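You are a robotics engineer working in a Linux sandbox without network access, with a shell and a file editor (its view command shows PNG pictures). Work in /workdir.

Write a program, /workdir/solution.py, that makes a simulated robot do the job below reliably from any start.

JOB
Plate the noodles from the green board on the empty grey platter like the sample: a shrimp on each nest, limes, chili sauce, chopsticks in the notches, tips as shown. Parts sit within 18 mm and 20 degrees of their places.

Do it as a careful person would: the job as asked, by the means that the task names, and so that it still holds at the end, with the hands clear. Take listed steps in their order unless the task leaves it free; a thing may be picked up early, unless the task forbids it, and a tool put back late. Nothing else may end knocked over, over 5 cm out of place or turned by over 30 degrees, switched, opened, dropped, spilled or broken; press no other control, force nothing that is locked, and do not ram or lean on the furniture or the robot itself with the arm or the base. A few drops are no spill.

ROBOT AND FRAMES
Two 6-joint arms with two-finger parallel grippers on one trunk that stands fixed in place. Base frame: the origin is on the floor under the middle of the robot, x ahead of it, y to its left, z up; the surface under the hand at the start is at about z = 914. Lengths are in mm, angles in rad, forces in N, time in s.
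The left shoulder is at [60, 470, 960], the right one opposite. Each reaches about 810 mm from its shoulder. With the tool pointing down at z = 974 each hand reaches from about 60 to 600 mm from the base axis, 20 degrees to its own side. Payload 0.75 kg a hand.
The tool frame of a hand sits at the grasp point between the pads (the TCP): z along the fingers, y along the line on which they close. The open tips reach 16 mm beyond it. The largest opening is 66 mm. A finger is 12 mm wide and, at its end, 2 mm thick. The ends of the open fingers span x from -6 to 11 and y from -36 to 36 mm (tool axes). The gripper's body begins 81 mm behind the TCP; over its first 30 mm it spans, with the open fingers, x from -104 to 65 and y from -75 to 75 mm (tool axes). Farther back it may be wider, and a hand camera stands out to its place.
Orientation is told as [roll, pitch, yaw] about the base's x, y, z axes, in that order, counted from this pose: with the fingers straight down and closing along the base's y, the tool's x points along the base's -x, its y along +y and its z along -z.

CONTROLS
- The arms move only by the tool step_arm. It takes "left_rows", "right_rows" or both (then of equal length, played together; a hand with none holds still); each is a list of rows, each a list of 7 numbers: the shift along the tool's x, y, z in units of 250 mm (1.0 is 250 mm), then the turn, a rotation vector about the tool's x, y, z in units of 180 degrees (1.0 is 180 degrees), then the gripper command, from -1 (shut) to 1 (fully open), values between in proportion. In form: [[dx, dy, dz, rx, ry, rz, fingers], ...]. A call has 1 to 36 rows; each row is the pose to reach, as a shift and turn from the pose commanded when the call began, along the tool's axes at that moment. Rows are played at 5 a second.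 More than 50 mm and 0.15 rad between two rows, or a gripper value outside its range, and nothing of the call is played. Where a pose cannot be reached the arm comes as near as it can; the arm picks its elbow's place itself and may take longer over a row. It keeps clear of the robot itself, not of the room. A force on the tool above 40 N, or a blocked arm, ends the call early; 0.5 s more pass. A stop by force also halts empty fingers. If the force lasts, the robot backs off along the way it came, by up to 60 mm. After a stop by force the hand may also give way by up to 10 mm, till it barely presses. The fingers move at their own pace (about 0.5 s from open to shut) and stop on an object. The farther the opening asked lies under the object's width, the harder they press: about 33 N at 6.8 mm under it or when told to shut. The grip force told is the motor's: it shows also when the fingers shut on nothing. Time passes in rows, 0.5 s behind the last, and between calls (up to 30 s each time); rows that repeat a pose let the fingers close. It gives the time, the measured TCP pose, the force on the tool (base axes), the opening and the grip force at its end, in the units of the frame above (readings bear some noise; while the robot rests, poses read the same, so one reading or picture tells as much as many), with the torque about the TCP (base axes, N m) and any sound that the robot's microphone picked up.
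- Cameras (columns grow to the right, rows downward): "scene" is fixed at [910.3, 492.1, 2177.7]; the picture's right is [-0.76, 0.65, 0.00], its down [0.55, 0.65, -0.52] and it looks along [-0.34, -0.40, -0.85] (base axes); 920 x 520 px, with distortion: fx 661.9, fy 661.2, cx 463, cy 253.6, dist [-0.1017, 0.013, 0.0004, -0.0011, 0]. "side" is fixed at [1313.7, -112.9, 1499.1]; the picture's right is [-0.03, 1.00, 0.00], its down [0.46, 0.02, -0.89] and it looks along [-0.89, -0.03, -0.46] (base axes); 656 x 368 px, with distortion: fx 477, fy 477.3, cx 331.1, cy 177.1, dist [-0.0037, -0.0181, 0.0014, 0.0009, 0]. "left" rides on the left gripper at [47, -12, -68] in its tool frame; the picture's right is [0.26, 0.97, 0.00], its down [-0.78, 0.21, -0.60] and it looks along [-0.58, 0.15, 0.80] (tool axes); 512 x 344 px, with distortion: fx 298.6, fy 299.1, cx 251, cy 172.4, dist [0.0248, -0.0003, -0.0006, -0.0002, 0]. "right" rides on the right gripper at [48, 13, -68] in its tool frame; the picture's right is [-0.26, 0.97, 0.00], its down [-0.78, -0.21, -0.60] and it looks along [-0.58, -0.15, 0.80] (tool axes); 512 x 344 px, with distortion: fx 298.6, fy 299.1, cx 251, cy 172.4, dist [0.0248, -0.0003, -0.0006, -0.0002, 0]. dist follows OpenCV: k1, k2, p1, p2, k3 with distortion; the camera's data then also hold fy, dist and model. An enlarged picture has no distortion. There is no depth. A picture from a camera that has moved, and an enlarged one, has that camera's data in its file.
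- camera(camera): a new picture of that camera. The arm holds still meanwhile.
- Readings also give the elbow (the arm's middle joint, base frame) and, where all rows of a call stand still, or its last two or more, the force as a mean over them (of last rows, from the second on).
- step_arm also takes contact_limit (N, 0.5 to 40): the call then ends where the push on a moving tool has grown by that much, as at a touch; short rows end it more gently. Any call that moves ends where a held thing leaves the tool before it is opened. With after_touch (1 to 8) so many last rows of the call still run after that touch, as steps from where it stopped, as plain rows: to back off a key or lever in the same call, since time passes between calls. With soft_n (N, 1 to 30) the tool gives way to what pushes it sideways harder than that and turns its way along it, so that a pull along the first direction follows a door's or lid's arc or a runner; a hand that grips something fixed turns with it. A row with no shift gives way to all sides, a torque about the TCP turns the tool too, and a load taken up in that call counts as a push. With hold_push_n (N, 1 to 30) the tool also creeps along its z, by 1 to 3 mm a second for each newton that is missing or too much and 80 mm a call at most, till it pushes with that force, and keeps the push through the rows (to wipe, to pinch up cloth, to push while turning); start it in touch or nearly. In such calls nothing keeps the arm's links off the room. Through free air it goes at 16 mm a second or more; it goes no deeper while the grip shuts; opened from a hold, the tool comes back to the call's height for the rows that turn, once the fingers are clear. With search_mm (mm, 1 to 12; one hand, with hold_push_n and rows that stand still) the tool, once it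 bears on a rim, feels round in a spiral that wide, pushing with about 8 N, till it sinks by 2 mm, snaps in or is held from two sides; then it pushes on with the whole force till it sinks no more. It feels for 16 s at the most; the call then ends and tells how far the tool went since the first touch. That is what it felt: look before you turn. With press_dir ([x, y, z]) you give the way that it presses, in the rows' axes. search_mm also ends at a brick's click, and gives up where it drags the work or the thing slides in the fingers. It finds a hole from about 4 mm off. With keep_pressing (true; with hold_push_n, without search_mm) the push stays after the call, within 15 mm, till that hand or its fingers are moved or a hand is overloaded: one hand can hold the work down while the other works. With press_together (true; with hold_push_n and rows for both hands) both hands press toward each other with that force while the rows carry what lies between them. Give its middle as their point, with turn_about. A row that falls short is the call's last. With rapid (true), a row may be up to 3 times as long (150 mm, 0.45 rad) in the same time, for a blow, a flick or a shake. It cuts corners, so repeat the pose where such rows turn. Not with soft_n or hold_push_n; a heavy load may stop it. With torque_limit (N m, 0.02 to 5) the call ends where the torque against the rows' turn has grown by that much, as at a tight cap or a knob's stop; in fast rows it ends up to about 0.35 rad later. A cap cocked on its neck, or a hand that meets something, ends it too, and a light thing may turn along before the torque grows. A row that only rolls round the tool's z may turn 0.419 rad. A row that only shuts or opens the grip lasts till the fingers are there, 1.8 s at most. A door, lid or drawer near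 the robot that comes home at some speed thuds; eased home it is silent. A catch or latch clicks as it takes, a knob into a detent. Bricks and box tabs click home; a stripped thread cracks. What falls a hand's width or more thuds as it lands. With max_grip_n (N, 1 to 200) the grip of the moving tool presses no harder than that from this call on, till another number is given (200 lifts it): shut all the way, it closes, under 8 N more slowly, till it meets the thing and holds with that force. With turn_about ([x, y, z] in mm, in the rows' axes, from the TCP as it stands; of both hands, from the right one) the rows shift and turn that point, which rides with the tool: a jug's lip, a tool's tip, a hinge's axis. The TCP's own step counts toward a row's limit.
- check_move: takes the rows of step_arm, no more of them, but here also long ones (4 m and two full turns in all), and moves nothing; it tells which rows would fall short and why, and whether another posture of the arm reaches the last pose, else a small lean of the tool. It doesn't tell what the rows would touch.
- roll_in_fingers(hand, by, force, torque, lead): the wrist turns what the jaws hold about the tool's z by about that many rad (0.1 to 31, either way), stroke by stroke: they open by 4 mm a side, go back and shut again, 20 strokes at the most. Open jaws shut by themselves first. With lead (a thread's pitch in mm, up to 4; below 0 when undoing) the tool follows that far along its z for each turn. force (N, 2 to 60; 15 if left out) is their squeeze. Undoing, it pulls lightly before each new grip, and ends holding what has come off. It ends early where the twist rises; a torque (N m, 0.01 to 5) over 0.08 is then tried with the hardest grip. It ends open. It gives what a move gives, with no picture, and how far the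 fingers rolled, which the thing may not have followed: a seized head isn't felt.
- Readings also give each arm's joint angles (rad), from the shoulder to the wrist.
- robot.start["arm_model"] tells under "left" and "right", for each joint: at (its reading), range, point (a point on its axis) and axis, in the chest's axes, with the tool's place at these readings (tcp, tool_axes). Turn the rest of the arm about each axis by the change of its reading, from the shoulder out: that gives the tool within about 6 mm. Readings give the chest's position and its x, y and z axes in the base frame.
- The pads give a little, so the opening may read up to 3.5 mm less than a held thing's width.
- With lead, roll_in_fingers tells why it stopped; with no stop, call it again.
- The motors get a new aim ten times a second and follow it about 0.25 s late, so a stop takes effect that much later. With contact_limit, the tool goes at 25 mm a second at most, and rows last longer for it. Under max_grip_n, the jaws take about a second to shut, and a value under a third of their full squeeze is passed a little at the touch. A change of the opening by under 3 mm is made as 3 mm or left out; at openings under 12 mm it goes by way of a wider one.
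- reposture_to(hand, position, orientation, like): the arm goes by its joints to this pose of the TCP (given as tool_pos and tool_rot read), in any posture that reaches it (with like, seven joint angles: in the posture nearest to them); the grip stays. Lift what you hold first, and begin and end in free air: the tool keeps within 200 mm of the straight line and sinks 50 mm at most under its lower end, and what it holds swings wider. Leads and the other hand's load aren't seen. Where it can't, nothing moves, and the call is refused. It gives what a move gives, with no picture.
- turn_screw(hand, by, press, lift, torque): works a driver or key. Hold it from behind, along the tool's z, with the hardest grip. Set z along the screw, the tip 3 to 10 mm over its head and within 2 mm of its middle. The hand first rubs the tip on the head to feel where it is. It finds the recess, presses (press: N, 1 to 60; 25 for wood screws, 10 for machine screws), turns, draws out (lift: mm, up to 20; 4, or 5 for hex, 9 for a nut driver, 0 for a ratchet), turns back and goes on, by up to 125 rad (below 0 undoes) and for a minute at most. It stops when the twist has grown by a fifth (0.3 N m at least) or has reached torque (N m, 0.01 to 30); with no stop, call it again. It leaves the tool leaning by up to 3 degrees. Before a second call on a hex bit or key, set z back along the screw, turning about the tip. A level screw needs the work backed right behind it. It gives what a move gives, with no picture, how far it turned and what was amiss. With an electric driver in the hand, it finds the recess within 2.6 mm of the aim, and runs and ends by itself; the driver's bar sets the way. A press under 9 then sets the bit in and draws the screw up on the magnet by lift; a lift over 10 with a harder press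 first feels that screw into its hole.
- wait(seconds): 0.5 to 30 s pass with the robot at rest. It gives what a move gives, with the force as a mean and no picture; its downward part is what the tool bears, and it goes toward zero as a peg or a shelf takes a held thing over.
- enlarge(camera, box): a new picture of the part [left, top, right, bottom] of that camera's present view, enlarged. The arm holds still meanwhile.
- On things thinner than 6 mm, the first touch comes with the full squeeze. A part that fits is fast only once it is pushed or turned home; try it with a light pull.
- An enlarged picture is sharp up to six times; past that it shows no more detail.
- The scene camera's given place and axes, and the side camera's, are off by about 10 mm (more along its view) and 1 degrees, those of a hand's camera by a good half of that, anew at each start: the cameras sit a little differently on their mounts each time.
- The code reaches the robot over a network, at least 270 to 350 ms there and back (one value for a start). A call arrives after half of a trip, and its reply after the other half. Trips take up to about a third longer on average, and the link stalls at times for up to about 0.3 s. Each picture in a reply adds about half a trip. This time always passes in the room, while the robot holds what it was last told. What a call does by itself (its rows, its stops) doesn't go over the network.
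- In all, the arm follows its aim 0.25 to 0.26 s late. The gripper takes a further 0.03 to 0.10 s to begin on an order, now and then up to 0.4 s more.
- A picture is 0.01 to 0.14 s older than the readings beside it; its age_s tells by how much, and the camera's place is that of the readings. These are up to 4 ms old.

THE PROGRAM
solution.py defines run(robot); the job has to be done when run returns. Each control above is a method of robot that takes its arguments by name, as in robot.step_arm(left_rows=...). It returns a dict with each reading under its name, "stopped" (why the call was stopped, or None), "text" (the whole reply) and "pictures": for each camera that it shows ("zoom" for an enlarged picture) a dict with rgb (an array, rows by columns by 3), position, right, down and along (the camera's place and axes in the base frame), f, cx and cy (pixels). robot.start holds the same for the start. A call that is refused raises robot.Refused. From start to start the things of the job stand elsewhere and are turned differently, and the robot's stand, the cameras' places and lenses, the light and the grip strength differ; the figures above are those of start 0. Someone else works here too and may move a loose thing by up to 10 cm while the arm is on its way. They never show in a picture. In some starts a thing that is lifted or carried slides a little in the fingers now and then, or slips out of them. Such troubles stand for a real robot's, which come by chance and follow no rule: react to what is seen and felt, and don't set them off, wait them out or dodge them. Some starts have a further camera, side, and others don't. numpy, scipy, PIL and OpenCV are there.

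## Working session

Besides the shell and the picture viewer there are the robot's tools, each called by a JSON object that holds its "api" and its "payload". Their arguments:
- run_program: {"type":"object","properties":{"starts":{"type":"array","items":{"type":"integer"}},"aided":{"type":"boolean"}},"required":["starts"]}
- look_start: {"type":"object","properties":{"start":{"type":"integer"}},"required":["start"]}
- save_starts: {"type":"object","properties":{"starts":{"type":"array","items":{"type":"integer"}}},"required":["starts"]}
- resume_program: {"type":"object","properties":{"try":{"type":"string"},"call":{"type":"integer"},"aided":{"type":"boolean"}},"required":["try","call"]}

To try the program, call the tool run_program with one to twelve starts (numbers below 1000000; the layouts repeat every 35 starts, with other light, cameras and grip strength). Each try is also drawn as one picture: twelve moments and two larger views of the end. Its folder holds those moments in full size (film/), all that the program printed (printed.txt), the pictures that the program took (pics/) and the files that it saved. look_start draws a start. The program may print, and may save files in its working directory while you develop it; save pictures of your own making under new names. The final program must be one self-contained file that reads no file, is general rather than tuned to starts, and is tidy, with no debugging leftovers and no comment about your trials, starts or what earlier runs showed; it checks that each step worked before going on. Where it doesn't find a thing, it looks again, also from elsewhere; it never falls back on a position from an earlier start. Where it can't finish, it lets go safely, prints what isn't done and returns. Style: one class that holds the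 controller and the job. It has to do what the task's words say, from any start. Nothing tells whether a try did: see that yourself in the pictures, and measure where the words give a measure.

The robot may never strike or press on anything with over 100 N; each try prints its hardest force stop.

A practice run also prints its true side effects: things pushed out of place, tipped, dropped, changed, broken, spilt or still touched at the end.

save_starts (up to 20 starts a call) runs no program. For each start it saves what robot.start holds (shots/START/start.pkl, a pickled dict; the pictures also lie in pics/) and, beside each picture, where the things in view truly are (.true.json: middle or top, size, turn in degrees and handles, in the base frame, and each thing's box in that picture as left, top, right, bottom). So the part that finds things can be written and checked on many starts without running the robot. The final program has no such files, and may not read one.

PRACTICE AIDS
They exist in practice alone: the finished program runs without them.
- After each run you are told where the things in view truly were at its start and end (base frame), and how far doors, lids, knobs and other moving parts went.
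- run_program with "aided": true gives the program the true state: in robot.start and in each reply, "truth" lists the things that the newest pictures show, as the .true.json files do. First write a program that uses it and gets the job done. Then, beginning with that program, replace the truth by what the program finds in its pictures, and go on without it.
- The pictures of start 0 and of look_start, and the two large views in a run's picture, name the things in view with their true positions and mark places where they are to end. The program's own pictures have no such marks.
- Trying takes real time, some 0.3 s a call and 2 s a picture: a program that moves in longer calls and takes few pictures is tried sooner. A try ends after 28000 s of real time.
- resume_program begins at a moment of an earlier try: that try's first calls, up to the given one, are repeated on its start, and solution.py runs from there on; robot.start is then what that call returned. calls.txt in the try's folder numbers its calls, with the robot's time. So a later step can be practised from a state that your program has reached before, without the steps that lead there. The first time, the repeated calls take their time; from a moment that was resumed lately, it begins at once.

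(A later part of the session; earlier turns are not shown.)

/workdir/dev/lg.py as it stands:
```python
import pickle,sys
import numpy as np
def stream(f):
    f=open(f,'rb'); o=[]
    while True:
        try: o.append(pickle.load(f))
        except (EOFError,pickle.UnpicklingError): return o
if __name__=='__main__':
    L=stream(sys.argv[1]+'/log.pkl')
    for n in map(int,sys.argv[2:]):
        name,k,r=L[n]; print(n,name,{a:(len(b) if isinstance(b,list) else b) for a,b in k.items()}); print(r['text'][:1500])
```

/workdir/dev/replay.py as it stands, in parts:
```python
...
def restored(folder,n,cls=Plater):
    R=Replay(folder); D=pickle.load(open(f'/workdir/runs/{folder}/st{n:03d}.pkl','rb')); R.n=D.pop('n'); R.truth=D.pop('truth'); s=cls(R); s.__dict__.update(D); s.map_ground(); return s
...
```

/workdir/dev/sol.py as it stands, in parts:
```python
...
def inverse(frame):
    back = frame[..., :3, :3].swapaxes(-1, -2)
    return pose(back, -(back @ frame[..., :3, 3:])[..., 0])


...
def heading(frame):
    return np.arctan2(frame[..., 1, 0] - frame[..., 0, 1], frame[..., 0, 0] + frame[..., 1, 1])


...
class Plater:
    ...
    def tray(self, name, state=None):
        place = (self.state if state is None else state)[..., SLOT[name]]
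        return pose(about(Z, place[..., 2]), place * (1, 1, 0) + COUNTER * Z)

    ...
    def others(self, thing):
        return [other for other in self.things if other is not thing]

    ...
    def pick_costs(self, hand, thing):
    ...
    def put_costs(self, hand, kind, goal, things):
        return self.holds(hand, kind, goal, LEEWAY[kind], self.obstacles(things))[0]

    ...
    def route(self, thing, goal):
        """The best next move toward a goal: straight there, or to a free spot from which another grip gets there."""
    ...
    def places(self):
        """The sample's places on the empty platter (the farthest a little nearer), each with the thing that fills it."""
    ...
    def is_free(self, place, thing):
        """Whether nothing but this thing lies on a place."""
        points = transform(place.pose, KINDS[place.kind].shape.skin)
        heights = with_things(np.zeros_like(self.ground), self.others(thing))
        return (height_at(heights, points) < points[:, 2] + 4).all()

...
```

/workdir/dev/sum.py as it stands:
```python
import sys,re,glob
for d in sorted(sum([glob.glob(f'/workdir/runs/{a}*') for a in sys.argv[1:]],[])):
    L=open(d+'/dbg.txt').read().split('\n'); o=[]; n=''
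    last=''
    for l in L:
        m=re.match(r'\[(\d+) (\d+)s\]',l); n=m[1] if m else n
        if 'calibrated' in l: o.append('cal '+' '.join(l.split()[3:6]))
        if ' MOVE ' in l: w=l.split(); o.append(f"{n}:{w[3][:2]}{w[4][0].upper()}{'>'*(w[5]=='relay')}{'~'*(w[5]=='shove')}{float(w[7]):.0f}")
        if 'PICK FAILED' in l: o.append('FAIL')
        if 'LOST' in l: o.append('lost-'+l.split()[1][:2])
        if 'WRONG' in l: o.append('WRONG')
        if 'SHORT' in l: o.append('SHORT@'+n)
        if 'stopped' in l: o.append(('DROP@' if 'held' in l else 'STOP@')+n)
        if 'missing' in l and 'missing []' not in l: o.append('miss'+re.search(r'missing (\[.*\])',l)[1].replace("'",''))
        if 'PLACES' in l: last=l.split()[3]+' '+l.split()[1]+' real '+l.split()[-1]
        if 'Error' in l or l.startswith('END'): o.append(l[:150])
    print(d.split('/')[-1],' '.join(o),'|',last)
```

{"api": "run_program", "payload": {"starts": [210,211,213,214,215,216,219,221,223,236], "aided": true}}

```text
start 210: the program ran to its end; ended at 1002 s after 429 calls; force stops 0; side effects: none; picture: runs/023_start210/film.png
truly, at the start (base frame, mm): oblong platter middle [468.0, -164.0, 923.0], turned -11.0 degrees; noodle nest middle [518.0, 301.0, 939.0], turned -86.0 degrees; noodle nest middle [525.0, 213.0, 939.0], turned -86.0 degrees; noodle nest middle [486.0, 90.0, 939.0], turned -163.0 degrees; jumbo shrimp middle [396.0, 380.0, 921.0], turned 164.0 degrees; jumbo shrimp middle [303.0, 93.0, 921.0], turned -119.0 degrees; jumbo shrimp middle [440.0, 256.0, 931.0], turned 55.0 degrees; lime wedge middle [562.0, 35.0, 934.0], turned -87.0 degrees; lime wedge middle [497.0, 376.0, 930.0], turned -40.0 degrees; chili sauce dish middle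 [406.0, 20.0, 935.0], turned 81.0 degrees; red chopstick middle [391.0, 220.0, 942.0], turned -176.0 degrees; red chopstick middle [355.0, 218.0, 942.0], turned -176.0 degrees; garnish board middle [449.0, 190.0, 926.0], turned -86.0 degrees
truly, at the end (base frame, mm): oblong platter middle [468.0, -164.0, 923.0], turned -11.0 degrees; noodle nest middle [504.0, -135.0, 935.0], turned -145.0 degrees; noodle nest middle [356.0, -105.0, 935.0], turned -109.0 degrees; noodle nest middle [435.0, -120.0, 935.0], turned 161.0 degrees; jumbo shrimp middle [359.0, -108.0, 957.0], turned -3.0 degrees; jumbo shrimp middle [436.0, -121.0, 957.0], turned 11.0 degrees; jumbo shrimp middle [506.0, -130.0, 957.0], turned 10.0 degrees; lime wedge middle [352.0, -181.0, 930.0], turned -10.0 degrees; lime wedge middle [422.0, -196.0, 930.0], turned -9.0 degrees; chili sauce dish middle [500.0, -212.0, 931.0], turned 58.0 degrees; red chopstick middle [574.0, -192.0, 931.0], turned -12.0 degrees; red chopstick middle [600.0, -192.0, 931.0], turned -12.0 degrees; sample dish middle [446.0, -540.0, 966.0], turned -88.0 degrees
empty: []

start 211: the program ran to its end; ended at 1093 s after 440 calls; force stops 0; side effects: none; picture: runs/023_start211/film.png
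truly, at the start (base frame, mm): oblong platter middle [465.0, -167.0, 923.0], turned -85.0 degrees; noodle nest middle [534.0, 338.0, 939.0], turned 132.0 degrees; noodle nest middle [553.0, 239.0, 939.0], turned 165.0 degrees; noodle nest middle [523.0, 128.0, 939.0], turned -94.0 degrees; jumbo shrimp middle [452.0, 347.0, 931.0], turned 96.0 degrees; jumbo shrimp middle [458.0, 264.0, 931.0], turned 68.0 degrees; jumbo shrimp middle [450.0, 154.0, 931.0], turned -142.0 degrees; lime wedge middle [553.0, 32.0, 934.0], turned 174.0 degrees; lime wedge middle [308.0, 144.0, 931.0], turned -126.0 degrees; chili sauce dish middle [389.0, 54.0, 935.0], turned 27.0 degrees; red chopstick middle [398.0, 243.0, 942.0], turned 176.0 degrees; red chopstick middle [362.0, 246.0, 942.0], turned 176.0 degrees; garnish board middle [450.0, 204.0, 926.0], turned -94.0 degrees
truly, at the end (base frame, mm): oblong platter middle [465.0, -167.0, 923.0], turned -85.0 degrees; noodle nest middle [496.0, -122.0, 935.0], turned 64.0 degrees; noodle nest middle [504.0, -194.0, 935.0], turned -123.0 degrees; noodle nest middle [487.0, -47.0, 935.0], turned -106.0 degrees; jumbo shrimp middle [504.0, -194.0, 957.0], turned -59.0 degrees; jumbo shrimp middle [495.0, -124.0, 957.0], turned -62.0 degrees; jumbo shrimp middle [486.0, -49.0, 957.0], turned -64.0 degrees; lime wedge middle [412.0, -62.0, 930.0], turned -84.0 degrees; lime wedge middle [422.0, -133.0, 930.0], turned -86.0 degrees; chili sauce dish middle [427.0, -211.0, 931.0], turned 2.0 degrees; red chopstick middle [473.0, -274.0, 931.0], turned -85.0 degrees; red chopstick middle [480.0, -300.0, 931.0], turned -85.0 degrees; sample dish middle [426.0, -531.0, 966.0], turned -91.0 degrees
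empty: []

start 213: the program ran to its end; ended at 1477 s after 632 calls; force stops 0; side effects: none; picture: runs/023_start213/film.png
truly, at the start (base frame, mm): oblong platter middle [405.0, -68.0, 923.0], turned -77.0 degrees; noodle nest middle [547.0, 462.0, 939.0], turned 3.0 degrees; noodle nest middle [578.0, 337.0, 936.0], turned 92.0 degrees; noodle nest middle [523.0, 248.0, 939.0], turned -88.0 degrees; jumbo shrimp middle [437.0, 426.0, 931.0], turned -88.0 degrees; jumbo shrimp middle [498.0, 349.0, 931.0], turned 109.0 degrees; jumbo shrimp middle [444.0, 276.0, 931.0], turned 52.0 degrees; lime wedge middle [506.0, 136.0, 929.0], turned 7.0 degrees; lime wedge middle [283.0, 438.0, 919.0], turned -91.0 degrees; chili sauce dish middle [580.0, 138.0, 931.0], turned 159.0 degrees; red chopstick middle [385.0, 348.0, 942.0], turned -178.0 degrees; red chopstick middle [349.0, 347.0, 942.0], turned -178.0 degrees; garnish board middle [442.0, 316.0, 926.0], turned -88.0 degrees
truly, at the end (base frame, mm): oblong platter middle [405.0, -69.0, 923.0], turned -77.0 degrees; noodle nest middle [417.0, 52.0, 935.0], turned -49.0 degrees; noodle nest middle [430.0, -19.0, 935.0], turned 49.0 degrees; noodle nest middle [446.0, -90.0, 935.0], turned -105.0 degrees; jumbo shrimp middle [417.0, 52.0, 957.0], turned -51.0 degrees; jumbo shrimp middle [446.0, -89.0, 957.0], turned -57.0 degrees; jumbo shrimp middle [429.0, -17.0, 957.0], turned -57.0 degrees; lime wedge middle [342.0, 30.0, 930.0], turned -76.0 degrees; lime wedge middle [360.0, -37.0, 925.0], turned 107.0 degrees; chili sauce dish middle [372.0, -116.0, 931.0], turned 167.0 degrees; red chopstick middle [427.0, -174.0, 931.0], turned -77.0 degrees; red chopstick middle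 [431.0, -200.0, 931.0], turned -77.0 degrees; sample dish middle [466.0, -463.0, 966.0], turned -78.0 degrees
empty: []

start 214: the program ran to its end; ended at 1136 s after 473 calls; force stops 0; side effects: none; picture: runs/023_start214/film.png
truly, at the start (base frame, mm): oblong platter middle [468.0, -219.0, 923.0], turned -11.0 degrees; noodle nest middle [577.0, 284.0, 939.0], turned 68.0 degrees; noodle nest middle [554.0, 208.0, 939.0], turned -98.0 degrees; noodle nest middle [542.0, 121.0, 939.0], turned -98.0 degrees; jumbo shrimp middle [490.0, 311.0, 931.0], turned -98.0 degrees; jumbo shrimp middle [479.0, 237.0, 931.0], turned -28.0 degrees; jumbo shrimp middle [469.0, 163.0, 931.0], turned 42.0 degrees; lime wedge middle [531.0, 11.0, 930.0], turned -15.0 degrees; lime wedge middle [459.0, 20.0, 924.0], turned -15.0 degrees; chili sauce dish middle [358.0, 83.0, 935.0], turned 147.0 degrees; red chopstick middle [425.0, 245.0, 942.0], turned 172.0 degrees; red chopstick middle [389.0, 250.0, 942.0], turned 172.0 degrees; garnish board middle [474.0, 202.0, 926.0], turned -98.0 degrees
truly, at the end (base frame, mm): oblong platter middle [468.0, -219.0, 923.0], turned -11.0 degrees; noodle nest middle [360.0, -162.0, 935.0], turned -16.0 degrees; noodle nest middle [504.0, -190.0, 935.0], turned -156.0 degrees; noodle nest middle [432.0, -176.0, 935.0], turned -145.0 degrees; jumbo shrimp middle [434.0, -175.0, 957.0], turned 12.0 degrees; jumbo shrimp middle [361.0, -163.0, 957.0], turned 12.0 degrees; jumbo shrimp middle [506.0, -192.0, 957.0], turned 12.0 degrees; lime wedge middle [422.0, -248.0, 925.0], turned 172.0 degrees; lime wedge middle [350.0, -239.0, 930.0], turned -12.0 degrees; chili sauce dish middle [500.0,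 -267.0, 931.0], turned 123.0 degrees; red chopstick middle [573.0, -247.0, 931.0], turned -11.0 degrees; red chopstick middle [598.0, -252.0, 931.0], turned -11.0 degrees; sample dish middle [459.0, -560.0, 966.0], turned -111.0 degrees
empty: []

start 215: the program ran to its end; ended at 1192 s after 490 calls; force stops 0; side effects: none; picture: runs/023_start215/film.png
truly, at the start (base frame, mm): oblong platter middle [464.0, -143.0, 923.0], turned 31.0 degrees; noodle nest middle [561.0, 360.0, 939.0], turned 73.0 degrees; noodle nest middle [541.0, 226.0, 939.0], turned -96.0 degrees; noodle nest middle [532.0, 138.0, 939.0], turned -96.0 degrees; jumbo shrimp middle [463.0, 158.0, 931.0], turned 39.0 degrees; jumbo shrimp middle [466.0, 252.0, 931.0], turned -26.0 degrees; jumbo shrimp middle [500.0, 65.0, 931.0], turned 38.0 degrees; lime wedge middle [581.0, 58.0, 932.0], turned 117.0 degrees; lime wedge middle [314.0, 155.0, 931.0], turned -149.0 degrees; chili sauce dish middle [417.0, 86.0, 935.0], turned -96.0 degrees; red chopstick middle [411.0, 258.0, 942.0], turned 174.0 degrees; red chopstick middle [375.0, 262.0, 942.0], turned 174.0 degrees; garnish board middle [462.0, 217.0, 926.0], turned -96.0 degrees
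truly, at the end (base frame, mm): oblong platter middle [464.0, -143.0, 923.0], turned 31.0 degrees; noodle nest middle [472.0, -101.0, 935.0], turned 45.0 degrees; noodle nest middle [346.0, -173.0, 935.0], turned -138.0 degrees; noodle nest middle [410.0, -134.0, 935.0], turned 179.0 degrees; jumbo shrimp middle [473.0, -99.0, 957.0], turned 56.0 degrees; jumbo shrimp middle [348.0, -171.0, 957.0], turned 57.0 degrees; jumbo shrimp middle [411.0, -135.0, 957.0], turned 54.0 degrees; lime wedge middle [451.0, -200.0, 930.0], turned 34.0 degrees; lime wedge middle [391.0, -236.0, 930.0], turned 31.0 degrees; chili sauce dish middle [522.0, -158.0, 931.0], turned -64.0 degrees; red chopstick middle [583.0, -79.0, 931.0], turned 32.0 degrees; red chopstick middle [589.0, -138.0, 930.0], turned -149.0 degrees; sample dish middle [465.0, -567.0, 966.0], turned -89.0 degrees
empty: ['stick']

start 216: the program ran to its end; ended at 1570 s after 698 calls; force stops 0; side effects: none; picture: runs/023_start216/film.png
truly, at the start (base frame, mm): oblong platter middle [521.0, -97.0, 923.0], turned -166.0 degrees; noodle nest middle [590.0, 333.0, 939.0], turned -97.0 degrees; noodle nest middle [579.0, 246.0, 939.0], turned -97.0 degrees; noodle nest middle [360.0, 281.0, 935.0], turned -92.0 degrees; jumbo shrimp middle [631.0, 408.0, 926.0], turned 172.0 degrees; jumbo shrimp middle [504.0, 273.0, 931.0], turned -27.0 degrees; jumbo shrimp middle [495.0, 199.0, 931.0], turned 43.0 degrees; lime wedge middle [595.0, 92.0, 934.0], turned -15.0 degrees; lime wedge middle [582.0, 179.0, 934.0], turned -152.0 degrees; chili sauce dish middle [390.0, 71.0, 932.0], turned 9.0 degrees; red chopstick middle [449.0, 280.0, 942.0], turned 173.0 degrees; red chopstick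 middle [413.0, 284.0, 942.0], turned 173.0 degrees; garnish board middle [499.0, 238.0, 926.0], turned -97.0 degrees
truly, at the end (base frame, mm): oblong platter middle [521.0, -97.0, 923.0], turned -166.0 degrees; noodle nest middle [571.0, -120.0, 935.0], turned -155.0 degrees; noodle nest middle [632.0, -107.0, 935.0], turned -155.0 degrees; noodle nest middle [499.0, -138.0, 935.0], turned 129.0 degrees; jumbo shrimp middle [499.0, -138.0, 957.0], turned -146.0 degrees; jumbo shrimp middle [568.0, -119.0, 957.0], turned -142.0 degrees; jumbo shrimp middle [637.0, -105.0, 957.0], turned -144.0 degrees; lime wedge middle [546.0, -48.0, 930.0], turned -167.0 degrees; lime wedge middle [613.0, -34.0, 930.0], turned -173.0 degrees; chili sauce dish middle [472.0, -68.0, 931.0], turned 26.0 degrees; red chopstick middle [392.0, -131.0, 931.0], turned -165.0 degrees; red chopstick middle [417.0, -125.0, 931.0], turned -166.0 degrees; sample dish middle [451.0, -451.0, 966.0], turned -90.0 degrees
empty: []

start 219: the program ran to its end; ended at 1116 s after 481 calls; force stops 0; side effects: none; picture: runs/023_start219/film.png
truly, at the start (base frame, mm): oblong platter middle [533.0, -147.0, 923.0], turned -32.0 degrees; noodle nest middle [594.0, 429.0, 935.0], turned 32.0 degrees; noodle nest middle [594.0, 268.0, 935.0], turned 82.0 degrees; noodle nest middle [584.0, 186.0, 938.0], turned -12.0 degrees; jumbo shrimp middle [453.0, 366.0, 931.0], turned -90.0 degrees; jumbo shrimp middle [558.0, 341.0, 931.0], turned 96.0 degrees; jumbo shrimp middle [467.0, 194.0, 931.0], turned -75.0 degrees; lime wedge middle [589.0, 118.0, 931.0], turned -156.0 degrees; lime wedge middle [451.0, 97.0, 934.0], turned -40.0 degrees; chili sauce dish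 middle [383.0, 131.0, 935.0], turned -90.0 degrees; red chopstick middle [398.0, 291.0, 942.0], turned -180.0 degrees; red chopstick middle [362.0, 291.0, 942.0], turned -180.0 degrees; garnish board middle [453.0, 256.0, 926.0], turned -90.0 degrees
truly, at the end (base frame, mm): oblong platter middle [533.0, -147.0, 923.0], turned -32.0 degrees; noodle nest middle [576.0, -134.0, 935.0], turned -60.0 degrees; noodle nest middle [446.0, -55.0, 935.0], turned 46.0 degrees; noodle nest middle [514.0, -93.0, 935.0], turned -91.0 degrees; jumbo shrimp middle [446.0, -55.0, 957.0], turned -9.0 degrees; jumbo shrimp middle [577.0, -132.0, 957.0], turned -8.0 degrees; jumbo shrimp middle [514.0, -94.0, 957.0], turned -4.0 degrees; lime wedge middle [416.0, -122.0, 930.0], turned -30.0 degrees; lime wedge middle [476.0, -159.0, 930.0], turned -29.0 degrees; chili sauce dish middle [544.0, -204.0, 931.0], turned -97.0 degrees; red chopstick middle [645.0, -221.0, 931.0], turned -32.0 degrees; red chopstick middle [623.0, -206.0, 931.0], turned -32.0 degrees; sample dish middle [523.0, -522.0, 966.0], turned -101.0 degrees
empty: []

start 221: the program ran to its end; ended at 950 s after 394 calls; force stops 0; side effects: none; picture: runs/023_start221/film.png
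truly, at the start (base frame, mm): oblong platter middle [454.0, -148.0, 923.0], turned 5.0 degrees; noodle nest middle [574.0, 316.0, 939.0], turned 38.0 degrees; noodle nest middle [555.0, 207.0, 939.0], turned 170.0 degrees; noodle nest middle [525.0, 130.0, 939.0], turned -92.0 degrees; jumbo shrimp middle [435.0, 167.0, 931.0], turned 2.0 degrees; jumbo shrimp middle [450.0, 238.0, 931.0], turned -22.0 degrees; jumbo shrimp middle [332.0, 72.0, 931.0], turned -76.0 degrees; lime wedge middle [389.0, 75.0, 934.0], turned 92.0 degrees; lime wedge middle [547.0, 13.0, 930.0], turned 112.0 degrees; chili sauce dish middle [458.0, 21.0, 932.0], turned -91.0 degrees; red chopstick middle [395.0, 239.0, 942.0], turned 178.0 degrees; red chopstick middle [359.0, 240.0, 942.0], turned 178.0 degrees; garnish board middle [449.0, 203.0, 926.0], turned -92.0 degrees
truly, at the end (base frame, mm): oblong platter middle [454.0, -148.0, 923.0], turned 5.0 degrees; noodle nest middle [483.0, -112.0, 935.0], turned -16.0 degrees; noodle nest middle [337.0, -122.0, 935.0], turned 19.0 degrees; noodle nest middle [407.0, -117.0, 935.0], turned -122.0 degrees; jumbo shrimp middle [335.0, -122.0, 957.0], turned 29.0 degrees; jumbo shrimp middle [407.0, -121.0, 957.0], turned 33.0 degrees; jumbo shrimp middle [482.0, -112.0, 957.0], turned 25.0 degrees; lime wedge middle [345.0, -198.0, 930.0], turned 8.0 degrees; lime wedge middle [416.0, -194.0, 930.0], turned 10.0 degrees; chili sauce dish middle [496.0, -186.0, 931.0], turned -84.0 degrees; red chopstick middle [561.0, -139.0, 931.0], turned 5.0 degrees; red chopstick middle [587.0, -138.0, 931.0], turned 5.0 degrees; sample dish middle [441.0, -563.0, 966.0], turned -88.0 degrees
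empty: []

start 223: the program ran to its end; ended at 1160 s after 488 calls; force stops 0; side effects: none; picture: runs/023_start223/film.png
truly, at the start (base frame, mm): oblong platter middle [529.0, -112.0, 923.0], turned -25.0 degrees; noodle nest middle [555.0, 442.0, 939.0], turned -102.0 degrees; noodle nest middle [608.0, 344.0, 939.0], turned -62.0 degrees; noodle nest middle [595.0, 249.0, 939.0], turned 158.0 degrees; jumbo shrimp middle [488.0, 408.0, 931.0], turned -88.0 degrees; jumbo shrimp middle [401.0, 180.0, 931.0], turned 163.0 degrees; jumbo shrimp middle [372.0, 91.0, 921.0], turned 1.0 degrees; lime wedge middle [571.0, 174.0, 934.0], turned 2.0 degrees; lime wedge middle [412.0, 479.0, 929.0], turned 179.0 degrees; chili sauce dish middle [491.0, 165.0, 935.0], turned 57.0 degrees; red chopstick middle [436.0, 332.0, 942.0], turned -178.0 degrees; red chopstick middle [400.0, 330.0, 942.0], turned -178.0 degrees; garnish board middle [492.0, 298.0, 926.0], turned -88.0 degrees
truly, at the end (base frame, mm): oblong platter middle [529.0, -111.0, 923.0], turned -26.0 degrees; noodle nest middle [448.0, -27.0, 935.0], turned -174.0 degrees; noodle nest middle [505.0, -58.0, 935.0], turned -82.0 degrees; noodle nest middle [571.0, -96.0, 935.0], turned -17.0 degrees; jumbo shrimp middle [509.0, -61.0, 957.0], turned 1.0 degrees; jumbo shrimp middle [449.0, -28.0, 957.0], turned -7.0 degrees; jumbo shrimp middle [573.0, -101.0, 957.0], turned 2.0 degrees; lime wedge middle [473.0, -131.0, 930.0], turned -26.0 degrees; lime wedge middle [409.0, -99.0, 930.0], turned -25.0 degrees; chili sauce dish middle [546.0, -165.0, 931.0], turned 68.0 degrees; red chopstick middle [645.0, -173.0, 930.0], turned 66.0 degrees; red chopstick middle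 [628.0, -149.0, 930.0], turned 65.0 degrees; sample dish middle [554.0, -484.0, 966.0], turned -103.0 degrees
empty: []

start 236: the program ran to its end; ended at 1828 s after 774 calls; force stops 0; side effects: none; picture: runs/023_start236/film.png
truly, at the start (base frame, mm): oblong platter middle [502.0, -53.0, 923.0], turned -164.0 degrees; noodle nest middle [630.0, 485.0, 939.0], turned -58.0 degrees; noodle nest middle [573.0, 356.0, 939.0], turned -95.0 degrees; noodle nest middle [623.0, 263.0, 936.0], turned -14.0 degrees; jumbo shrimp middle [511.0, 521.0, 927.0], turned 70.0 degrees; jumbo shrimp middle [605.0, 167.0, 921.0], turned -157.0 degrees; jumbo shrimp middle [498.0, 284.0, 931.0], turned -173.0 degrees; lime wedge middle [542.0, 201.0, 934.0], turned -159.0 degrees; lime wedge middle [352.0, 308.0, 929.0], turned -85.0 degrees; chili sauce dish middle [364.0, 222.0, 935.0], turned 138.0 degrees; red chopstick middle [442.0, 385.0, 942.0], turned 175.0 degrees; red chopstick middle [406.0, 388.0, 942.0], turned 175.0 degrees; garnish board middle [494.0, 345.0, 926.0], turned -95.0 degrees; sample dish middle [549.0, -416.0, 966.0], turned -93.0 degrees
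truly, at the end (base frame, mm): oblong platter middle [502.0, -54.0, 923.0], turned -163.0 degrees; noodle nest middle [553.0, -77.0, 935.0], turned -125.0 degrees; noodle nest middle [617.0, -62.0, 935.0], turned -135.0 degrees; noodle nest middle [481.0, -95.0, 935.0], turned -57.0 degrees; jumbo shrimp middle [619.0, -58.0, 957.0], turned -132.0 degrees; jumbo shrimp middle [556.0, -73.0, 957.0], turned -138.0 degrees; jumbo shrimp middle [483.0, -92.0, 957.0], turned -140.0 degrees; lime wedge middle [592.0, 25.0, 930.0], turned -161.0 degrees; lime wedge middle [525.0, -10.0, 925.0], turned 14.0 degrees; chili sauce dish middle [453.0, -24.0, 931.0], turned 116.0 degrees; red chopstick middle [374.0, -90.0, 931.0], turned -163.0 degrees; red chopstick middle [398.0, -81.0, 931.0], turned -163.0 degrees
empty: []
```

```bash
cd /workdir/dev; python sum.py 023
```

```text
023_start210 cal True vote 3.4 41:neL>4 62:neR0 80:neL2 100:neR4 123:shL>4 143:shR2 163:shL>3 181:shR0 201:shL3 223:liL>6 FAIL 228:liL>8 lost-li FAIL 234:liL>4 252:liR0 275:liL~8 287:liL>3 308:liR0 328:diR0 348:stL>5 369:stR2 391:stL>5 410:stR1 END [] | xxxxxxxxxxx 1000s] real 990s
023_start211 cal True vote 2.6 41:neL2 62:neL>4 83:neR0 lost-ne FAIL 88:neR0 109:neL>3 131:neR0 151:shL>4 169:shR1 FAIL 182:shR1 202:shL>3 WRONG 223:shR0 244:shL>3 265:shR0 284:liL8 308:liL>7 FAIL 313:liL~10 325:liR3 348:diR1 367:stL>4 386:stR1 404:stL>4 422:stR0 END [] | xxxxxxxxxxx 1090s] real 1032s
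023_start213 cal True vote 2.8 41:neL0 61:neL0 78:neL>2 97:neR0 117:shL0 136:shL>3 157:shR0 176:shL>2 196:shR0 213:liL1 233:liL~8 246:liL0 DROP@255 FAIL 261:liL1 DROP@270 FAIL 277:liL1 DROP@286 FAIL 291:liL1 DROP@301 FAIL 307:liL1 DROP@318 FAIL 325:liL1 DROP@337 FAIL 342:liL1 DROP@353 FAIL 358:liL1 DROP@367 FAIL 373:liL1 DROP@382 DROP@383 FAIL 389:liL4 FAIL 394:liL~8 405:liL1 DROP@414 DROP@415 FAIL 421:diL3 442:stL>7 465:stR0 482:stR0 500:stL>6 521:stR0 538:stR0 557:liL1 DROP@567 FAIL 572:liL1 DROP@584 FAIL 590:liL2 DROP@600 FAIL 606:liL2 END [] | xxxxxxxxxxx 1474s] real 1370s
023_start214 cal True vote 3.1 41:neL>3 60:neR0 78:neL>3 95:neR0 112:neL>3 132:neR0 150:shL>3 169:shR0 186:shL>3 205:shR0 223:shL>3 240:shR0 257:liR3 FAIL 270:liR3 291:liL>11 FAIL 296:liR~11 310:liR8 lost-li FAIL 318:liR~10 324:liL~10 336:liR1 359:diR1 377:stL>4 395:stR1 413:stR2 435:stL>4 454:stR0 END [] | xxxxxxxxxxx 1133s] real 1121s
023_start215 cal True vote 3.4 41:neL>3 62:neR0 82:neL>3 106:neR0 126:neL>3 144:neR0 161:shL>3 178:shR1 196:shL>3 214:shR0 233:shL>3 lost-sh lost-sh 251:shR0 271:liL>3 FAIL 276:liL~9 288:liL>3 312:liR0 337:liL~13 349:liL>6 lost-sh 372:liR0 394:diR2 414:stL6 433:stL>6 lost-st FAIL 439:stL6 lost-st FAIL 444:stL>6 463:stR2 lost-st END ['stick'] | xxxxxxxxx-x 1179s] real 1181s
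023_start216 cal True vote -3.0 39:neL>6 58:neR4 76:neL>4 95:neR1 114:neL>3 134:neR0 154:shL>10 172:shR8 193:shL>6 210:shR4 230:shL>4 248:shR0 269:liL>10 290:liR10 314:liL>10 337:liL>10 360:liL>10 381:liL>10 405:liL>10 428:liL>10 452:liL>10 471:liL>10 492:liL>10 513:liL>10 537:liL>10 559:liL>10 582:diR1 600:stL3 618:stL3 636:liR11 658:liL>6 677:liR2 END [] | xxxxxxxxxxx 1567s] real 1506s
023_start219 cal True vote 3.0 40:neL>4 61:neR1 79:neL>4 98:neL>5 117:neR0 136:shL>4 155:shR3 177:shL>4 WRONG 198:shL>4 217:shR1 237:shL2 257:liL>3 278:liR0 297:liL~11 308:liL>4 FAIL WRONG 328:liL>4 FAIL WRONG 345:liL>4 366:liR0 387:diR3 407:stL>6 424:stR2 441:stL>6 461:stR1 END [] | xxxxxxxxxxx 1114s] real 1118s
023_start221 cal True vote 2.8 39:neL>3 61:neR0 79:neL2 101:neL>3 118:neR0 137:shR1 156:shL3 175:shL>5 196:shR0 214:liR1 236:liL~14 250:liL>8 273:liR1 296:diR1 315:stL>5 335:stR3 WRONG 355:stL>5 374:stR2 END [] | xxxxxxxxxxx 948s] real 916s
023_start223 cal True vote 2.4 39:neL>4 DROP@49 57:neL>4 78:neL>5 95:neR1 WRONG 116:neL>5 DROP@124 132:neL>5 152:neR2 WRONG WRONG WRONG 175:neR1 DROP@185 193:neR2 WRONG 215:neR2 238:shR2 DROP@247 255:shL4 275:shL2 294:liL>4 316:liR0 338:liL~8 351:liL2 372:diL>3 392:diR0 410:stL>5 430:stR2 448:stL>5 468:stR2 END [] | xxxxxxxxxxx 1157s] real 1118s
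023_start236 cal True vote -2.9 39:neL>7 58:neR4 86:neL>4 104:neR1 125:neL2 146:shL~8 159:shL>13 180:shR12 lost-sh lost-sh 200:shL6 219:shL>4 238:shR1 259:liL5 FAIL 264:liL6 FAIL 269:liL8 FAIL 274:liL8 FAIL 279:liL~8 292:liL6 lost-sh DROP@308 lost-sh 314:liL~13 325:liL~13 338:liL~13 349:liL~14 362:liL~14 373:liL~14 386:liL~14 397:liL>13 WRONG 420:diL1 lost-sh lost-sh 439:stL2 459:stL2 477:liL>15 503:liL~8 WRONG 519:liL~8 WRONG 535:liL8 FAIL 540:liL9 FAIL 545:liL9 FAIL 550:liL10 FAIL WRONG lost-li miss[lime] 570:liL>15 lost-sh miss[lime] 596:liL5 miss[lime] 624:liL6 miss[lime] 656:liL~8 669:liL~8 674:liL>7 DROP@684 FAIL 691:liL>7 FAIL 696:liL~8 707:liL>6 729:liR3 752:liR4 END [] | xxxxxxxxxxx 1825s] real 1720s
```

```bash
cd /workdir/runs/023_start215; awk '/^\[414 /{p=1} p' dbg.txt | grep -v "   move" | cut -c1-190 | head -80
```

```text
[414 1003s]   see scene p8 b10 
[414 1003s] PLACES xxxxxxxxx-- missing [] real 985s
[414 1003s] MOVE stick left final cost 5.9 [409.2 261.  941.9] lean 0 -> [581.1 -72.4 932. ] err [-0.   0.1 -0.1] yaw 0 tilt 0/0
[414 1003s]   grip w7.4 tilt 48 at [407.1 237.6 955.6]
[416 1013s]   see left b10  
        upd stick [408.7 260.2 941.9] by 0.9/0 m0.77 e0.57 err [-0.4 -0.5 -0.1] yaw 0 tilt 0/0
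[416 1013s]   grip w7.4 tilt 48 at [406.6 236.8 955.6]
[420 1020s]    fingers 0 -> 5.0 32.7 
[422 1023s]    fingers 0 -> 5.0 33.2 
[424 1030s]   see left p9 
[428 1036s]    fingers 16.0 -> 16.2 0.0 
[430 1038s]   see left p10  
        upd stick [582.9 -72.4 932. ] by 0.5/0 m0.62 e0.49 err [-1.7  1.7  1. ] yaw -1 tilt 0/0
[432 1046s]   see scene p10 b10 
[433 1046s]   see scene p9 b10 
[433 1046s] PLACES xxxxxxxxx-x missing [] real 1033s
[433 1046s] MOVE stick left relay cost 5.5 [352.8 277.1 928. ] lean 0 -> [300.    0.  918.1] err [-20.3  12.4 -14. ] yaw 1 tilt 0/0
[433 1046s]   grip w7.4 tilt 0 at [353.4 284.2 942. ]
[435 1055s]   see left b10  
        LOST stick [352.8 277.1 928. ] m-0.53
[435 1055s] PICK FAILED
[438 1067s]   see scene p10 b10 
[439 1067s]   see scene p9 b8  
        NEW stick [352.2 270.9 928.1] m0.79 e0.54 err [-21.    6.4 -13.9] yaw 1 tilt 0/0
[439 1067s] PLACES xxxxxxxxx-x missing [] real 1057s
[439 1067s] MOVE stick left final cost 5.6 [352.2 270.9 928.1] lean 0 -> [559.3 -85.9 932. ] err [-21.    6.4 -13.9] yaw 1 tilt 0/0
[439 1067s]   grip w7.4 tilt 48 at [350.2 247.5 941.7]
[441 1080s]   see left b10  
        NEW stick [380.3 339.5 941.1] m0.89 e0.94 err [ 8.1 74.8 -0.9] yaw -178 tilt 10/0 
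        LOST stick [352.2 270.9 928.1] m-0.66
[441 1080s] PICK FAILED
[443 1089s]   see scene p10 b10 
[444 1089s]   see scene p9 b8  
        upd stick [377.2 326.1 941.6] by 13.7/10 m0.62 e0.43 err [ 4.7 61.4 -0.4] yaw 179 tilt 0/0
[444 1089s] PLACES xxxxxxxxx-x missing [] real 1077s
[444 1089s] MOVE stick left relay cost 5.6 [377.2 326.1 941.6] lean 0 -> [300.    0.  918.1] err [ 4.7 61.4 -0.4] yaw 179 tilt 0/0
[444 1089s]   grip w7.4 tilt 0 at [376.4 319.  955.6]
[446 1098s]   see left b10  
        upd stick [378.8 324.  942.6] by 2.8/2 m0.76 e0.66 err [ 5.8 59.2  0.6] yaw -180 tilt 2/0
[446 1098s]   grip w7.4 tilt 2 at [378.1 317.2 956.7]
[451 1107s]    fingers 0 -> 5.9 30.3 
[453 1110s]    fingers 0 -> 5.9 29.8 
[455 1117s]   see left  
[458 1121s]    fingers 16.9 -> 16.8 0.0 
[460 1124s]   see left p10  
        upd stick [300.3  -1.7 918.1] by 0.1/0 m0.72 e0.30 err [ -1.2 -59.    0.1] yaw -180 tilt 0/0
[462 1131s]   see scene p10 b10 
[463 1131s]   see scene p10 b10 
[463 1131s] PLACES xxxxxxxxx-x missing [] real 1121s
[463 1131s] MOVE stick right final cost 1.7 [300.2  -1.7 918.1] lean 0 -> [559.1 -85.8 932. ] err [ -1.3 -58.9   0.1] yaw -180 tilt 0/0
[463 1131s]   grip w7.4 tilt 0 at [300.3  11.1 932.1]
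[465 1145s]   see right b10  
        upd stick [299.8  -1.9 918.1] by 0.5/1 m0.95 e0.43 err [ -1.7 -58.9   0.1] yaw -179 tilt 0/0
[465 1145s]   grip w7.4 tilt 0 at [299.6  11.  932.1]
[470 1153s]    fingers 0 -> 5.9 27.5 
[472 1156s]    fingers 0 -> 5.9 27.9 
[474 1163s]   see right p9 
[479 1170s]    fingers 16.9 -> 16.8 0.0 
[481 1172s]   see right p10  
        upd stick [561.2 -88.7 932.9] by 4.0/2 m0.93 e0.67 err [-23.3 -14.1   1.9] yaw 1 tilt 0/0
[483 1179s]   see scene p10 b10  
        upd stick [566.8 -75.  936. ] by 15.1/3 m0.53 e0.44 err [-17.5  -0.5   5. ] yaw -2 tilt 0/0
[484 1179s]   see scene p9 b10 
[484 1179s] PLACES xxxxxxxxx-x missing [] real 1164s
[485 1179s]   see scene p10 b10  
        NEW stick [ 595.6 -133.5  933.3] m0.74 e0.49 err [ 4.8 -0.3  3.3] yaw 1 tilt 4/3 
        LOST stick [566.8 -74.9 936. ] m0.49
[486 1179s]   see scene p9 b10 
[486 1179s] PLACES xxxxxxxxx-x missing [] real 1171s
[487 1179s]   see scene p10 b10 
[488 1179s]   see scene p9 b10 
[488 1179s] PLACES xxxxxxxxx-x missing [] real 1176s
[489 1179s]   see scene p10 b10 
[490 1179s]   see scene p9 b10 
[490 1179s] PLACES xxxxxxxxx-x missing [] real 1181s
END ['stick']
```

```bash
cd /workdir/runs/023_start215; cat ../../dev/mont.py; python ../../dev/mont.py /tmp/m.png 2 760 v439.jpg v441.jpg v446.jpg v483.jpg
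```

```text
import cv2,sys,numpy as np
def mont(ims,cols,w=None,labels=None):
    ims=[cv2.imread(i) if isinstance(i,str) else i for i in ims]
    if w: ims=[cv2.resize(i,(w,int(i.shape[0]*w/i.shape[1])),interpolation=cv2.INTER_AREA) for i in ims]
    H=max(i.shape[0] for i in ims); W=max(i.shape[1] for i in ims)
    rows=(len(ims)+cols-1)//cols; o=np.zeros((rows*H,cols*W,3),np.uint8)
    for k,i in enumerate(ims):
        y,x=k//cols*H,k%cols*W; o[y:y+i.shape[0],x:x+i.shape[1]]=i
        if labels: cv2.putText(o,str(labels[k]),(x+4,y+14),0,0.45,(0,255,0),1)
    return o
if __name__=='__main__':
    out,cols,w=sys.argv[1],int(sys.argv[2]),int(sys.argv[3]); fs=sys.argv[4:]
    cv2.imwrite(out,mont(fs,cols,w or None,[f.split('/')[-1][:-4] for f in fs]))
```

View /tmp/m.png

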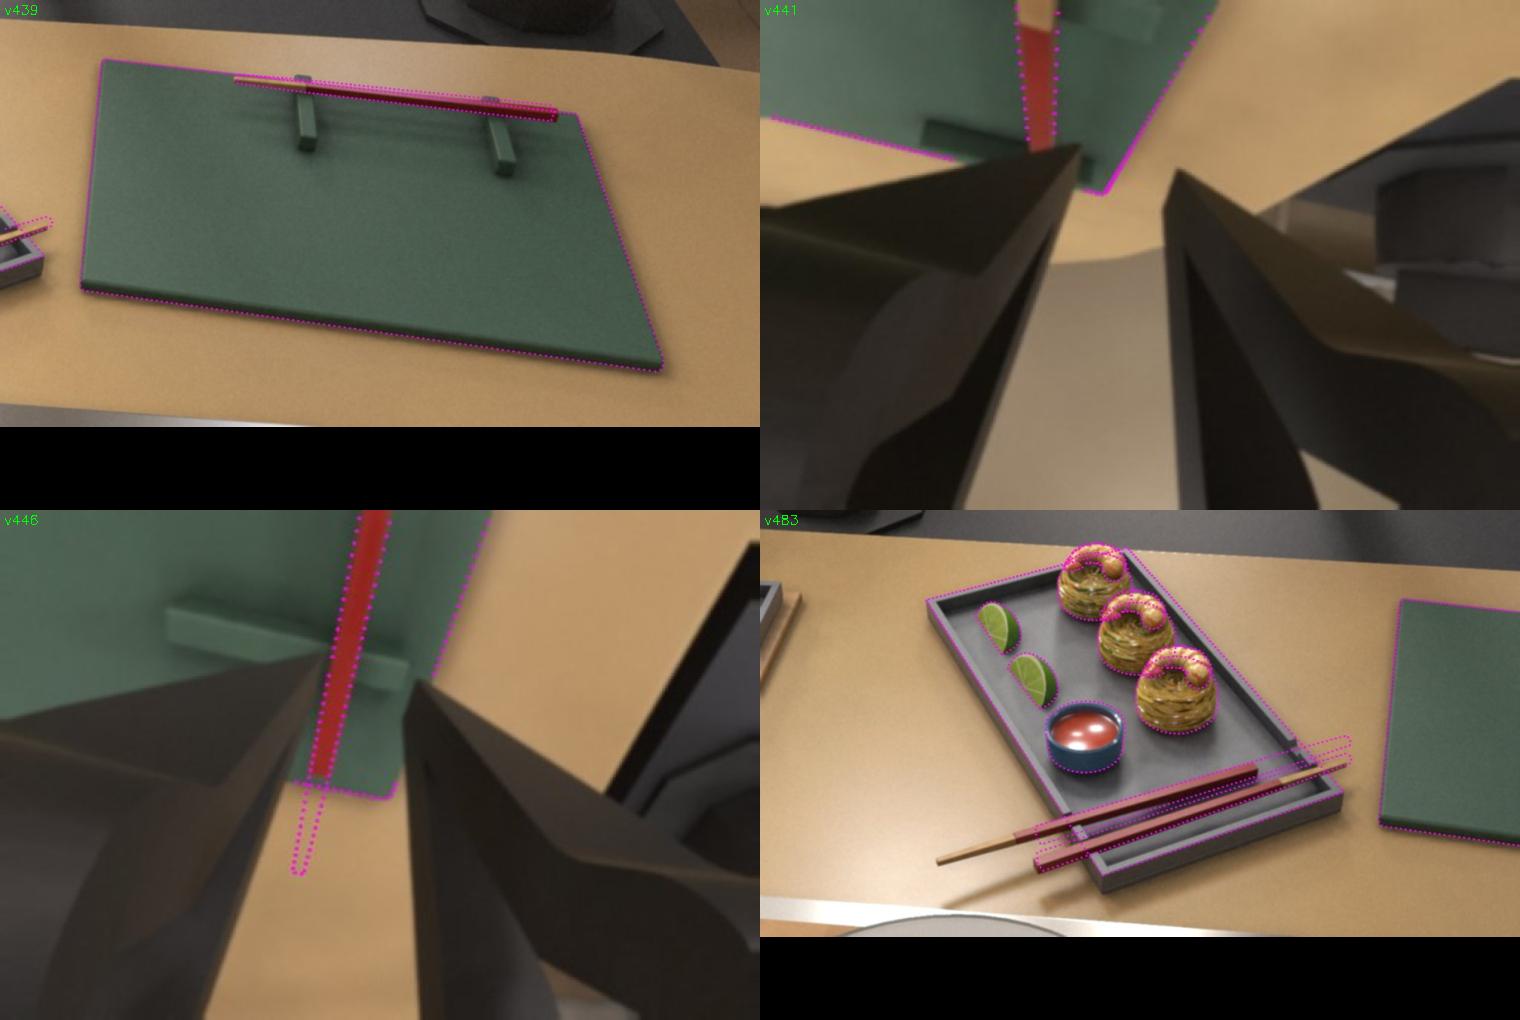

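```bash
cd /workdir/dev; cat replay.py; cat > q.py <<'E'
from replay import *
s=restored('023_start215',490)
pl=s.places(); p=[p for p in pl if not p.thing][0]
t=[t for t in s.things if t.kind=='stick' and not any(t is q.thing for q in pl)][0]
print(s.is_free(p,t),[(s.pick_costs(h,t)[0].min(),s.put_costs(h,'stick',p.pose,s.others(t)).min()) for h in SIDE], s.route(t,p.pose).cost)
for t in s.things:
    if t.kind=='stick': print((inverse(s.tray('platter'))@t.pose)[:3,3],np.degrees(heading(inverse(s.tray('platter'))@t.pose)))
E
python q.py
```

```text
"""feeds logged replies to the program"""
from harness import *
import lg
class Replay:
    class Refused(Exception): pass
    def __init__(s,folder):
        s.L=lg.stream(f'/workdir/runs/{folder}/log.pkl'); s.start=s.L[0][2]; s.n=0; s.truth=s.start.get('truth'); s.t0=time.time()
    def get(s,n):
        r=dict(s.L[n][2]); r['pictures']={c:dict(p,rgb=cv2.imdecode(p['rgb'],1)) for c,p in r['pictures'].items()}
        if r['pictures']: s.truth=r.get('truth')
        return r
    def __getattr__(s,name):
        def f(**k):
            s.n+=1; assert s.L[s.n][0]==name,(s.n,name,s.L[s.n][0]); return s.get(s.n)
        return f
def restored(folder,n,cls=Plater):
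    R=Replay(folder); D=pickle.load(open(f'/workdir/runs/{folder}/st{n:03d}.pkl','rb')); R.n=D.pop('n'); R.truth=D.pop('truth'); s=cls(R); s.__dict__.update(D); s.map_ground(); return s
def view_at(s,n):
    R=s.robot; k=n
    while R.L[k][0] in('camera','enlarge'): k-=1
    s.readings=R.L[k][2]; R.n=n-1; name,a,_=R.L[n]
    return s.picture(a['camera'],None if name=='camera' else np.array([[400,0,914.],[500,100,914]]))
True [(np.float64(inf), np.float64(2.439643990415993)), (np.float64(inf), np.float64(1.4121556069099566))] inf
[134.6  -4.6  18. ] -0.15320865805676367
[113.5 -63.2  19.3] -179.06207144906477
```

```bash
cd /workdir/runs/023_start213; awk '/^\[233 /{p=1} /^\[291 /{p=0} p' dbg.txt | grep -v "see scene\|PLACES" | cut -c1-170 | head -90
```

```text
[233 559s] MOVE lime left shove cost 8.1 [510.1 141.3 928.9] lean 29 -> [519.5 182.8 944. ] err [ 0.5  0.7 -0.1] yaw 2 tilt 29/32
[234 569s]    move l 36 to [495.9 145.7 990.2] err [-1.3 -0.9 -1. ] 0.1 up -1.5 w 47.7 0.0   
[235 569s]   see left b9  
        upd lime [510.8 140.5 927.7] by 1.5/3 m0.91 e0.98 err [ 1.1  0.1 -1.3] yaw 0 tilt 31/32
[236 571s]    move l 8 to [499.1 144.8 978.6] err [1.  0.9 1.4] 0.3 up 1.9 w 47.7 0.1   
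[237 573s]    move l 6 to [508.7 142.2 944. ] err [1.3 0.3 1.1] 0.4 up 2.4 w 47.7 0.1   
[238 574s]    move l 6 to [508.7 142.2 944. ] err [ 0.8  1.1 -0.9] 0.2 up -0.5 w 47.7 0.0   
[239 575s]    move l 6 to [508.7 142.2 944. ] err [-0.4  1.8 -1.1] 0.4 up -1.3 w 47.7 0.0   
[240 578s]    move l 5 to [519.5 182.8 944. ] err [ 0.6 -1.3  1.3] 0.2 up -0.8 w 47.7 0.1   
[241 579s]    move l 5 to [518.3 178.3 944. ] err [-0.7 -0.   0.2] 0.3 up -1.3 w 47.7 0.0   
[242 580s]    fingers 47.6 -> 47.7 0.0 
[243 582s]    move l 10 to [504.4 181.6 992.4] err [ 0.5  0.6 -0.7] 0.1 up -2.4 w 47.7 0.1   
[244 588s]    move l 42 to [ 250.  700. 1140.] err [ 0.7 -1.7  2.2] 0.6 up 1.4 w 47.7 0.1   
        NEW lime [513.6 170.  934.4] m0.91 e0.94 err [0.1 0.7 0.4] yaw 3 tilt 0/0
[246 588s] MOVE lime left final cost 0.1 [513.6 170.  934.4] lean 0 -> [343.5  34.3 930.4] err [0.1 0.7 0.4] yaw 3 tilt 0/0
[246 588s]   grip w21.5 tilt 8 at [524.7 172.4 943.7]
[247 598s]    move l 36 to [525.2 179.  991.3] err [-1.4 -2.1  0.9] 0.3 up -2.3 w 32.7 0.1   
[248 598s]   see left b9  
        upd lime [514.1 169.4 934.4] by 0.8/3 m0.94 e1.00 err [ 0.8 -0.   0.4] yaw 0 tilt 0/0
[248 598s]   grip w21.5 tilt 8 at [525.3 171.2 943.7]
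[249 600s]    move l 8 to [525.9 176.1 979.4] err [0.7 1.5 0.7] 0.1 up 1.7 w 32.7 0.0   
[250 602s]    move l 6 to [525.3 171.2 945.7] err [1.6 1.4 2. ] 0.4 up 1.7 w 32.7 0.1   
[251 603s]    move l 6 to [525.3 171.2 945.7] err [ 0.6  0.2 -0.3] 0.1 up 1.5 w 32.7 0.1   
[252 604s]    move l 3 to [525.3 171.2 942.7] err [ 0.7 -0.2  2.5] 0.2 up -0.2 w 32.7 0.0   
[253 606s]    move l 3 to [525.3 171.2 941.7] err [ 1.1 -0.2  0.9] 0.3 up 7.9 w 32.7 0.1   
[254 608s]    fingers 0 -> 19.8 10.6 
[255 609s]    move l 3 to [526.3 171.5 951.3] err [ 0.2 -1.1  2.3] 0.4 up -2.3 w 10.5 0.5 stopped in row 3 (left hand): the held thing left the tool; the comman  
[256 610s]    fingers 0 -> 0.0 25.9 
[257 612s]    fingers 33.5 -> 33.9 0.0 
[258 614s]    move l 10 to [ 527.   178.3 1006.8] err [-0.6  0.4 11.5] 1.4 up -1.8 w 33.9 0.1   
[258 614s] PICK FAILED
[259 620s]    move l 42 to [ 250.  700. 1140.] err [ 2.   0.4 -1.8] 0.4 up 0.3 w 33.9 0.0   
[261 620s] MOVE lime left final cost 0.7 [514.2 169.3 934.4] lean 0 -> [343.3  34.3 930.4] err [ 3.8 -0.   0.4] yaw -7 tilt 0/0
[261 620s]   grip w21.5 tilt 8 at [519.7 171.8 943.7]
[263 638s]    move l 36 to [520.5 178.5 991.3] err [ 0.5 -0.4  0.6] 0.1 up -1.8 w 33.9 0.1   
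[264 638s]   see left p10 b8  
        upd lime [510.3 169.3 934.4] by 3.9/6 m0.94 e0.97 err [ 0.2 -0.1  0.4] yaw -0 tilt 0/0
[264 638s]   grip w21.5 tilt 8 at [515.5 172.5 943.7]
[265 641s]    move l 8 to [515.5 177.5 979.4] err [-0.   0.5  1.7] 0.2 up 1.1 w 33.9 0.1   
[266 643s]    move l 6 to [515.5 172.5 945.7] err [0.5 0.  2. ] 0.2 up 1.7 w 33.9 0.1   
[267 644s]    move l 6 to [515.5 172.5 945.7] err [ 0.1 -0.7  0.3] 0.2 up 1.8 w 33.9 0.0   
[268 645s]    move l 3 to [515.5 172.5 942.7] err [ 0.3 -1.   0. ] 0.3 up 9.8 w 34.2 0.0   
[269 647s]    fingers 0 -> 19.8 9.7 
[270 650s]    move l 3 to [515.8 172.2 950.9] err [-0.1 -1.4  9.5] 1.1 up 0.6 w 0.0 6.3 stopped in row 4 (left hand): the held thing left the tool; the comman  
[271 651s]    fingers 0 -> 0.0 6.4 
[272 652s]    fingers 33.5 -> 33.9 0.0 
[273 655s]    move l 10 to [ 514.8  178.4 1009.7] err [-0.2 -0.5  8.6] 1.0 up -1.1 w 33.9 0.1   
[273 655s] PICK FAILED
[275 668s]    move l 42 to [ 250.  700. 1140.] err [-0.6  0.4 -0.2] 0.4 up 0.3 w 33.9 0.0   
        upd shrimp [434.6 -11.2 957.6] by 3.5/5 m0.87 e0.52 err [1.8 1.8 0.6] yaw -6 tilt 0/0
[277 668s] MOVE lime left final cost 0.7 [510.1 169.3 934.4] lean 0 -> [343.   34.4 930.4] err [2.1 0.8 0.4] yaw -2 tilt 0/0
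[277 668s]   grip w21.5 tilt 18 at [517.  172.4 945.2]
[278 678s]    move l 36 to [503.9 179.1 990.9] err [-1.5 -1.6 -1.7] 0.5 up -1.5 w 33.9 0.0   
[279 678s]   see left b10  
        upd lime [508.7 168.7 934.4] by 1.5/2 m0.94 e1.00 err [0.7 0.2 0.4] yaw 0 tilt 0/0
[279 678s]   grip w21.5 tilt 18 at [515.5 172.1 945.2]
[280 680s]    move l 8 to [505.4 176.7 979.5] err [1.2 0.8 0.6] 0.2 up 1.7 w 33.9 0.0   
[281 682s]    move l 6 to [515.5 172.1 947.2] err [-0.6  0.4 -0.5] 0.3 up 1.3 w 33.9 0.0   
[282 683s]    move l 3 to [515.5 172.1 944.2] err [-0.1 -0.1  0.9] 0.2 up 1.8 w 33.9 0.1   
[283 684s]    move l 3 to [515.5 172.1 943.2] err [0.  0.  1.7] 0.2 up 4.2 w 33.9 0.1   
[284 686s]    fingers 0 -> 19.5 10.0 
[285 688s]    move l 3 to [517.6 172.6 953.3] err [ 0.1 -0.7  2.8] 0.2 up -0.7 w 9.6 3.5   
[286 689s]    fingers 0 -> 0.0 25.7 stopped in row 1 (left hand): the held thing left the tool; 
[287 690s]    fingers 33.5 -> 33.9 0.1 
[288 692s]    move l 10 to [ 504.3  179.2 1008.7] err [-0.2  0.4  9.7] 1.2 up -2.7 w 33.9 0.1   
[288 692s] PICK FAILED
[289 698s]    move l 42 to [ 250.  700. 1140.] err [-1.1 -2.4  0.9] 0.4 up -0.9 w 33.9 0.0   
        upd shrimp [422.7  57.4 957.6] by 3.2/5 m0.86 e0.51 err [2.1 1.4 0.6] yaw -6 tilt 0/0 
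        upd shrimp [452.6 -82.  957.6] by 4.4/3 m0.84 e0.51 err [2.3 2.7 0.6] yaw -1 tilt 0/0
```

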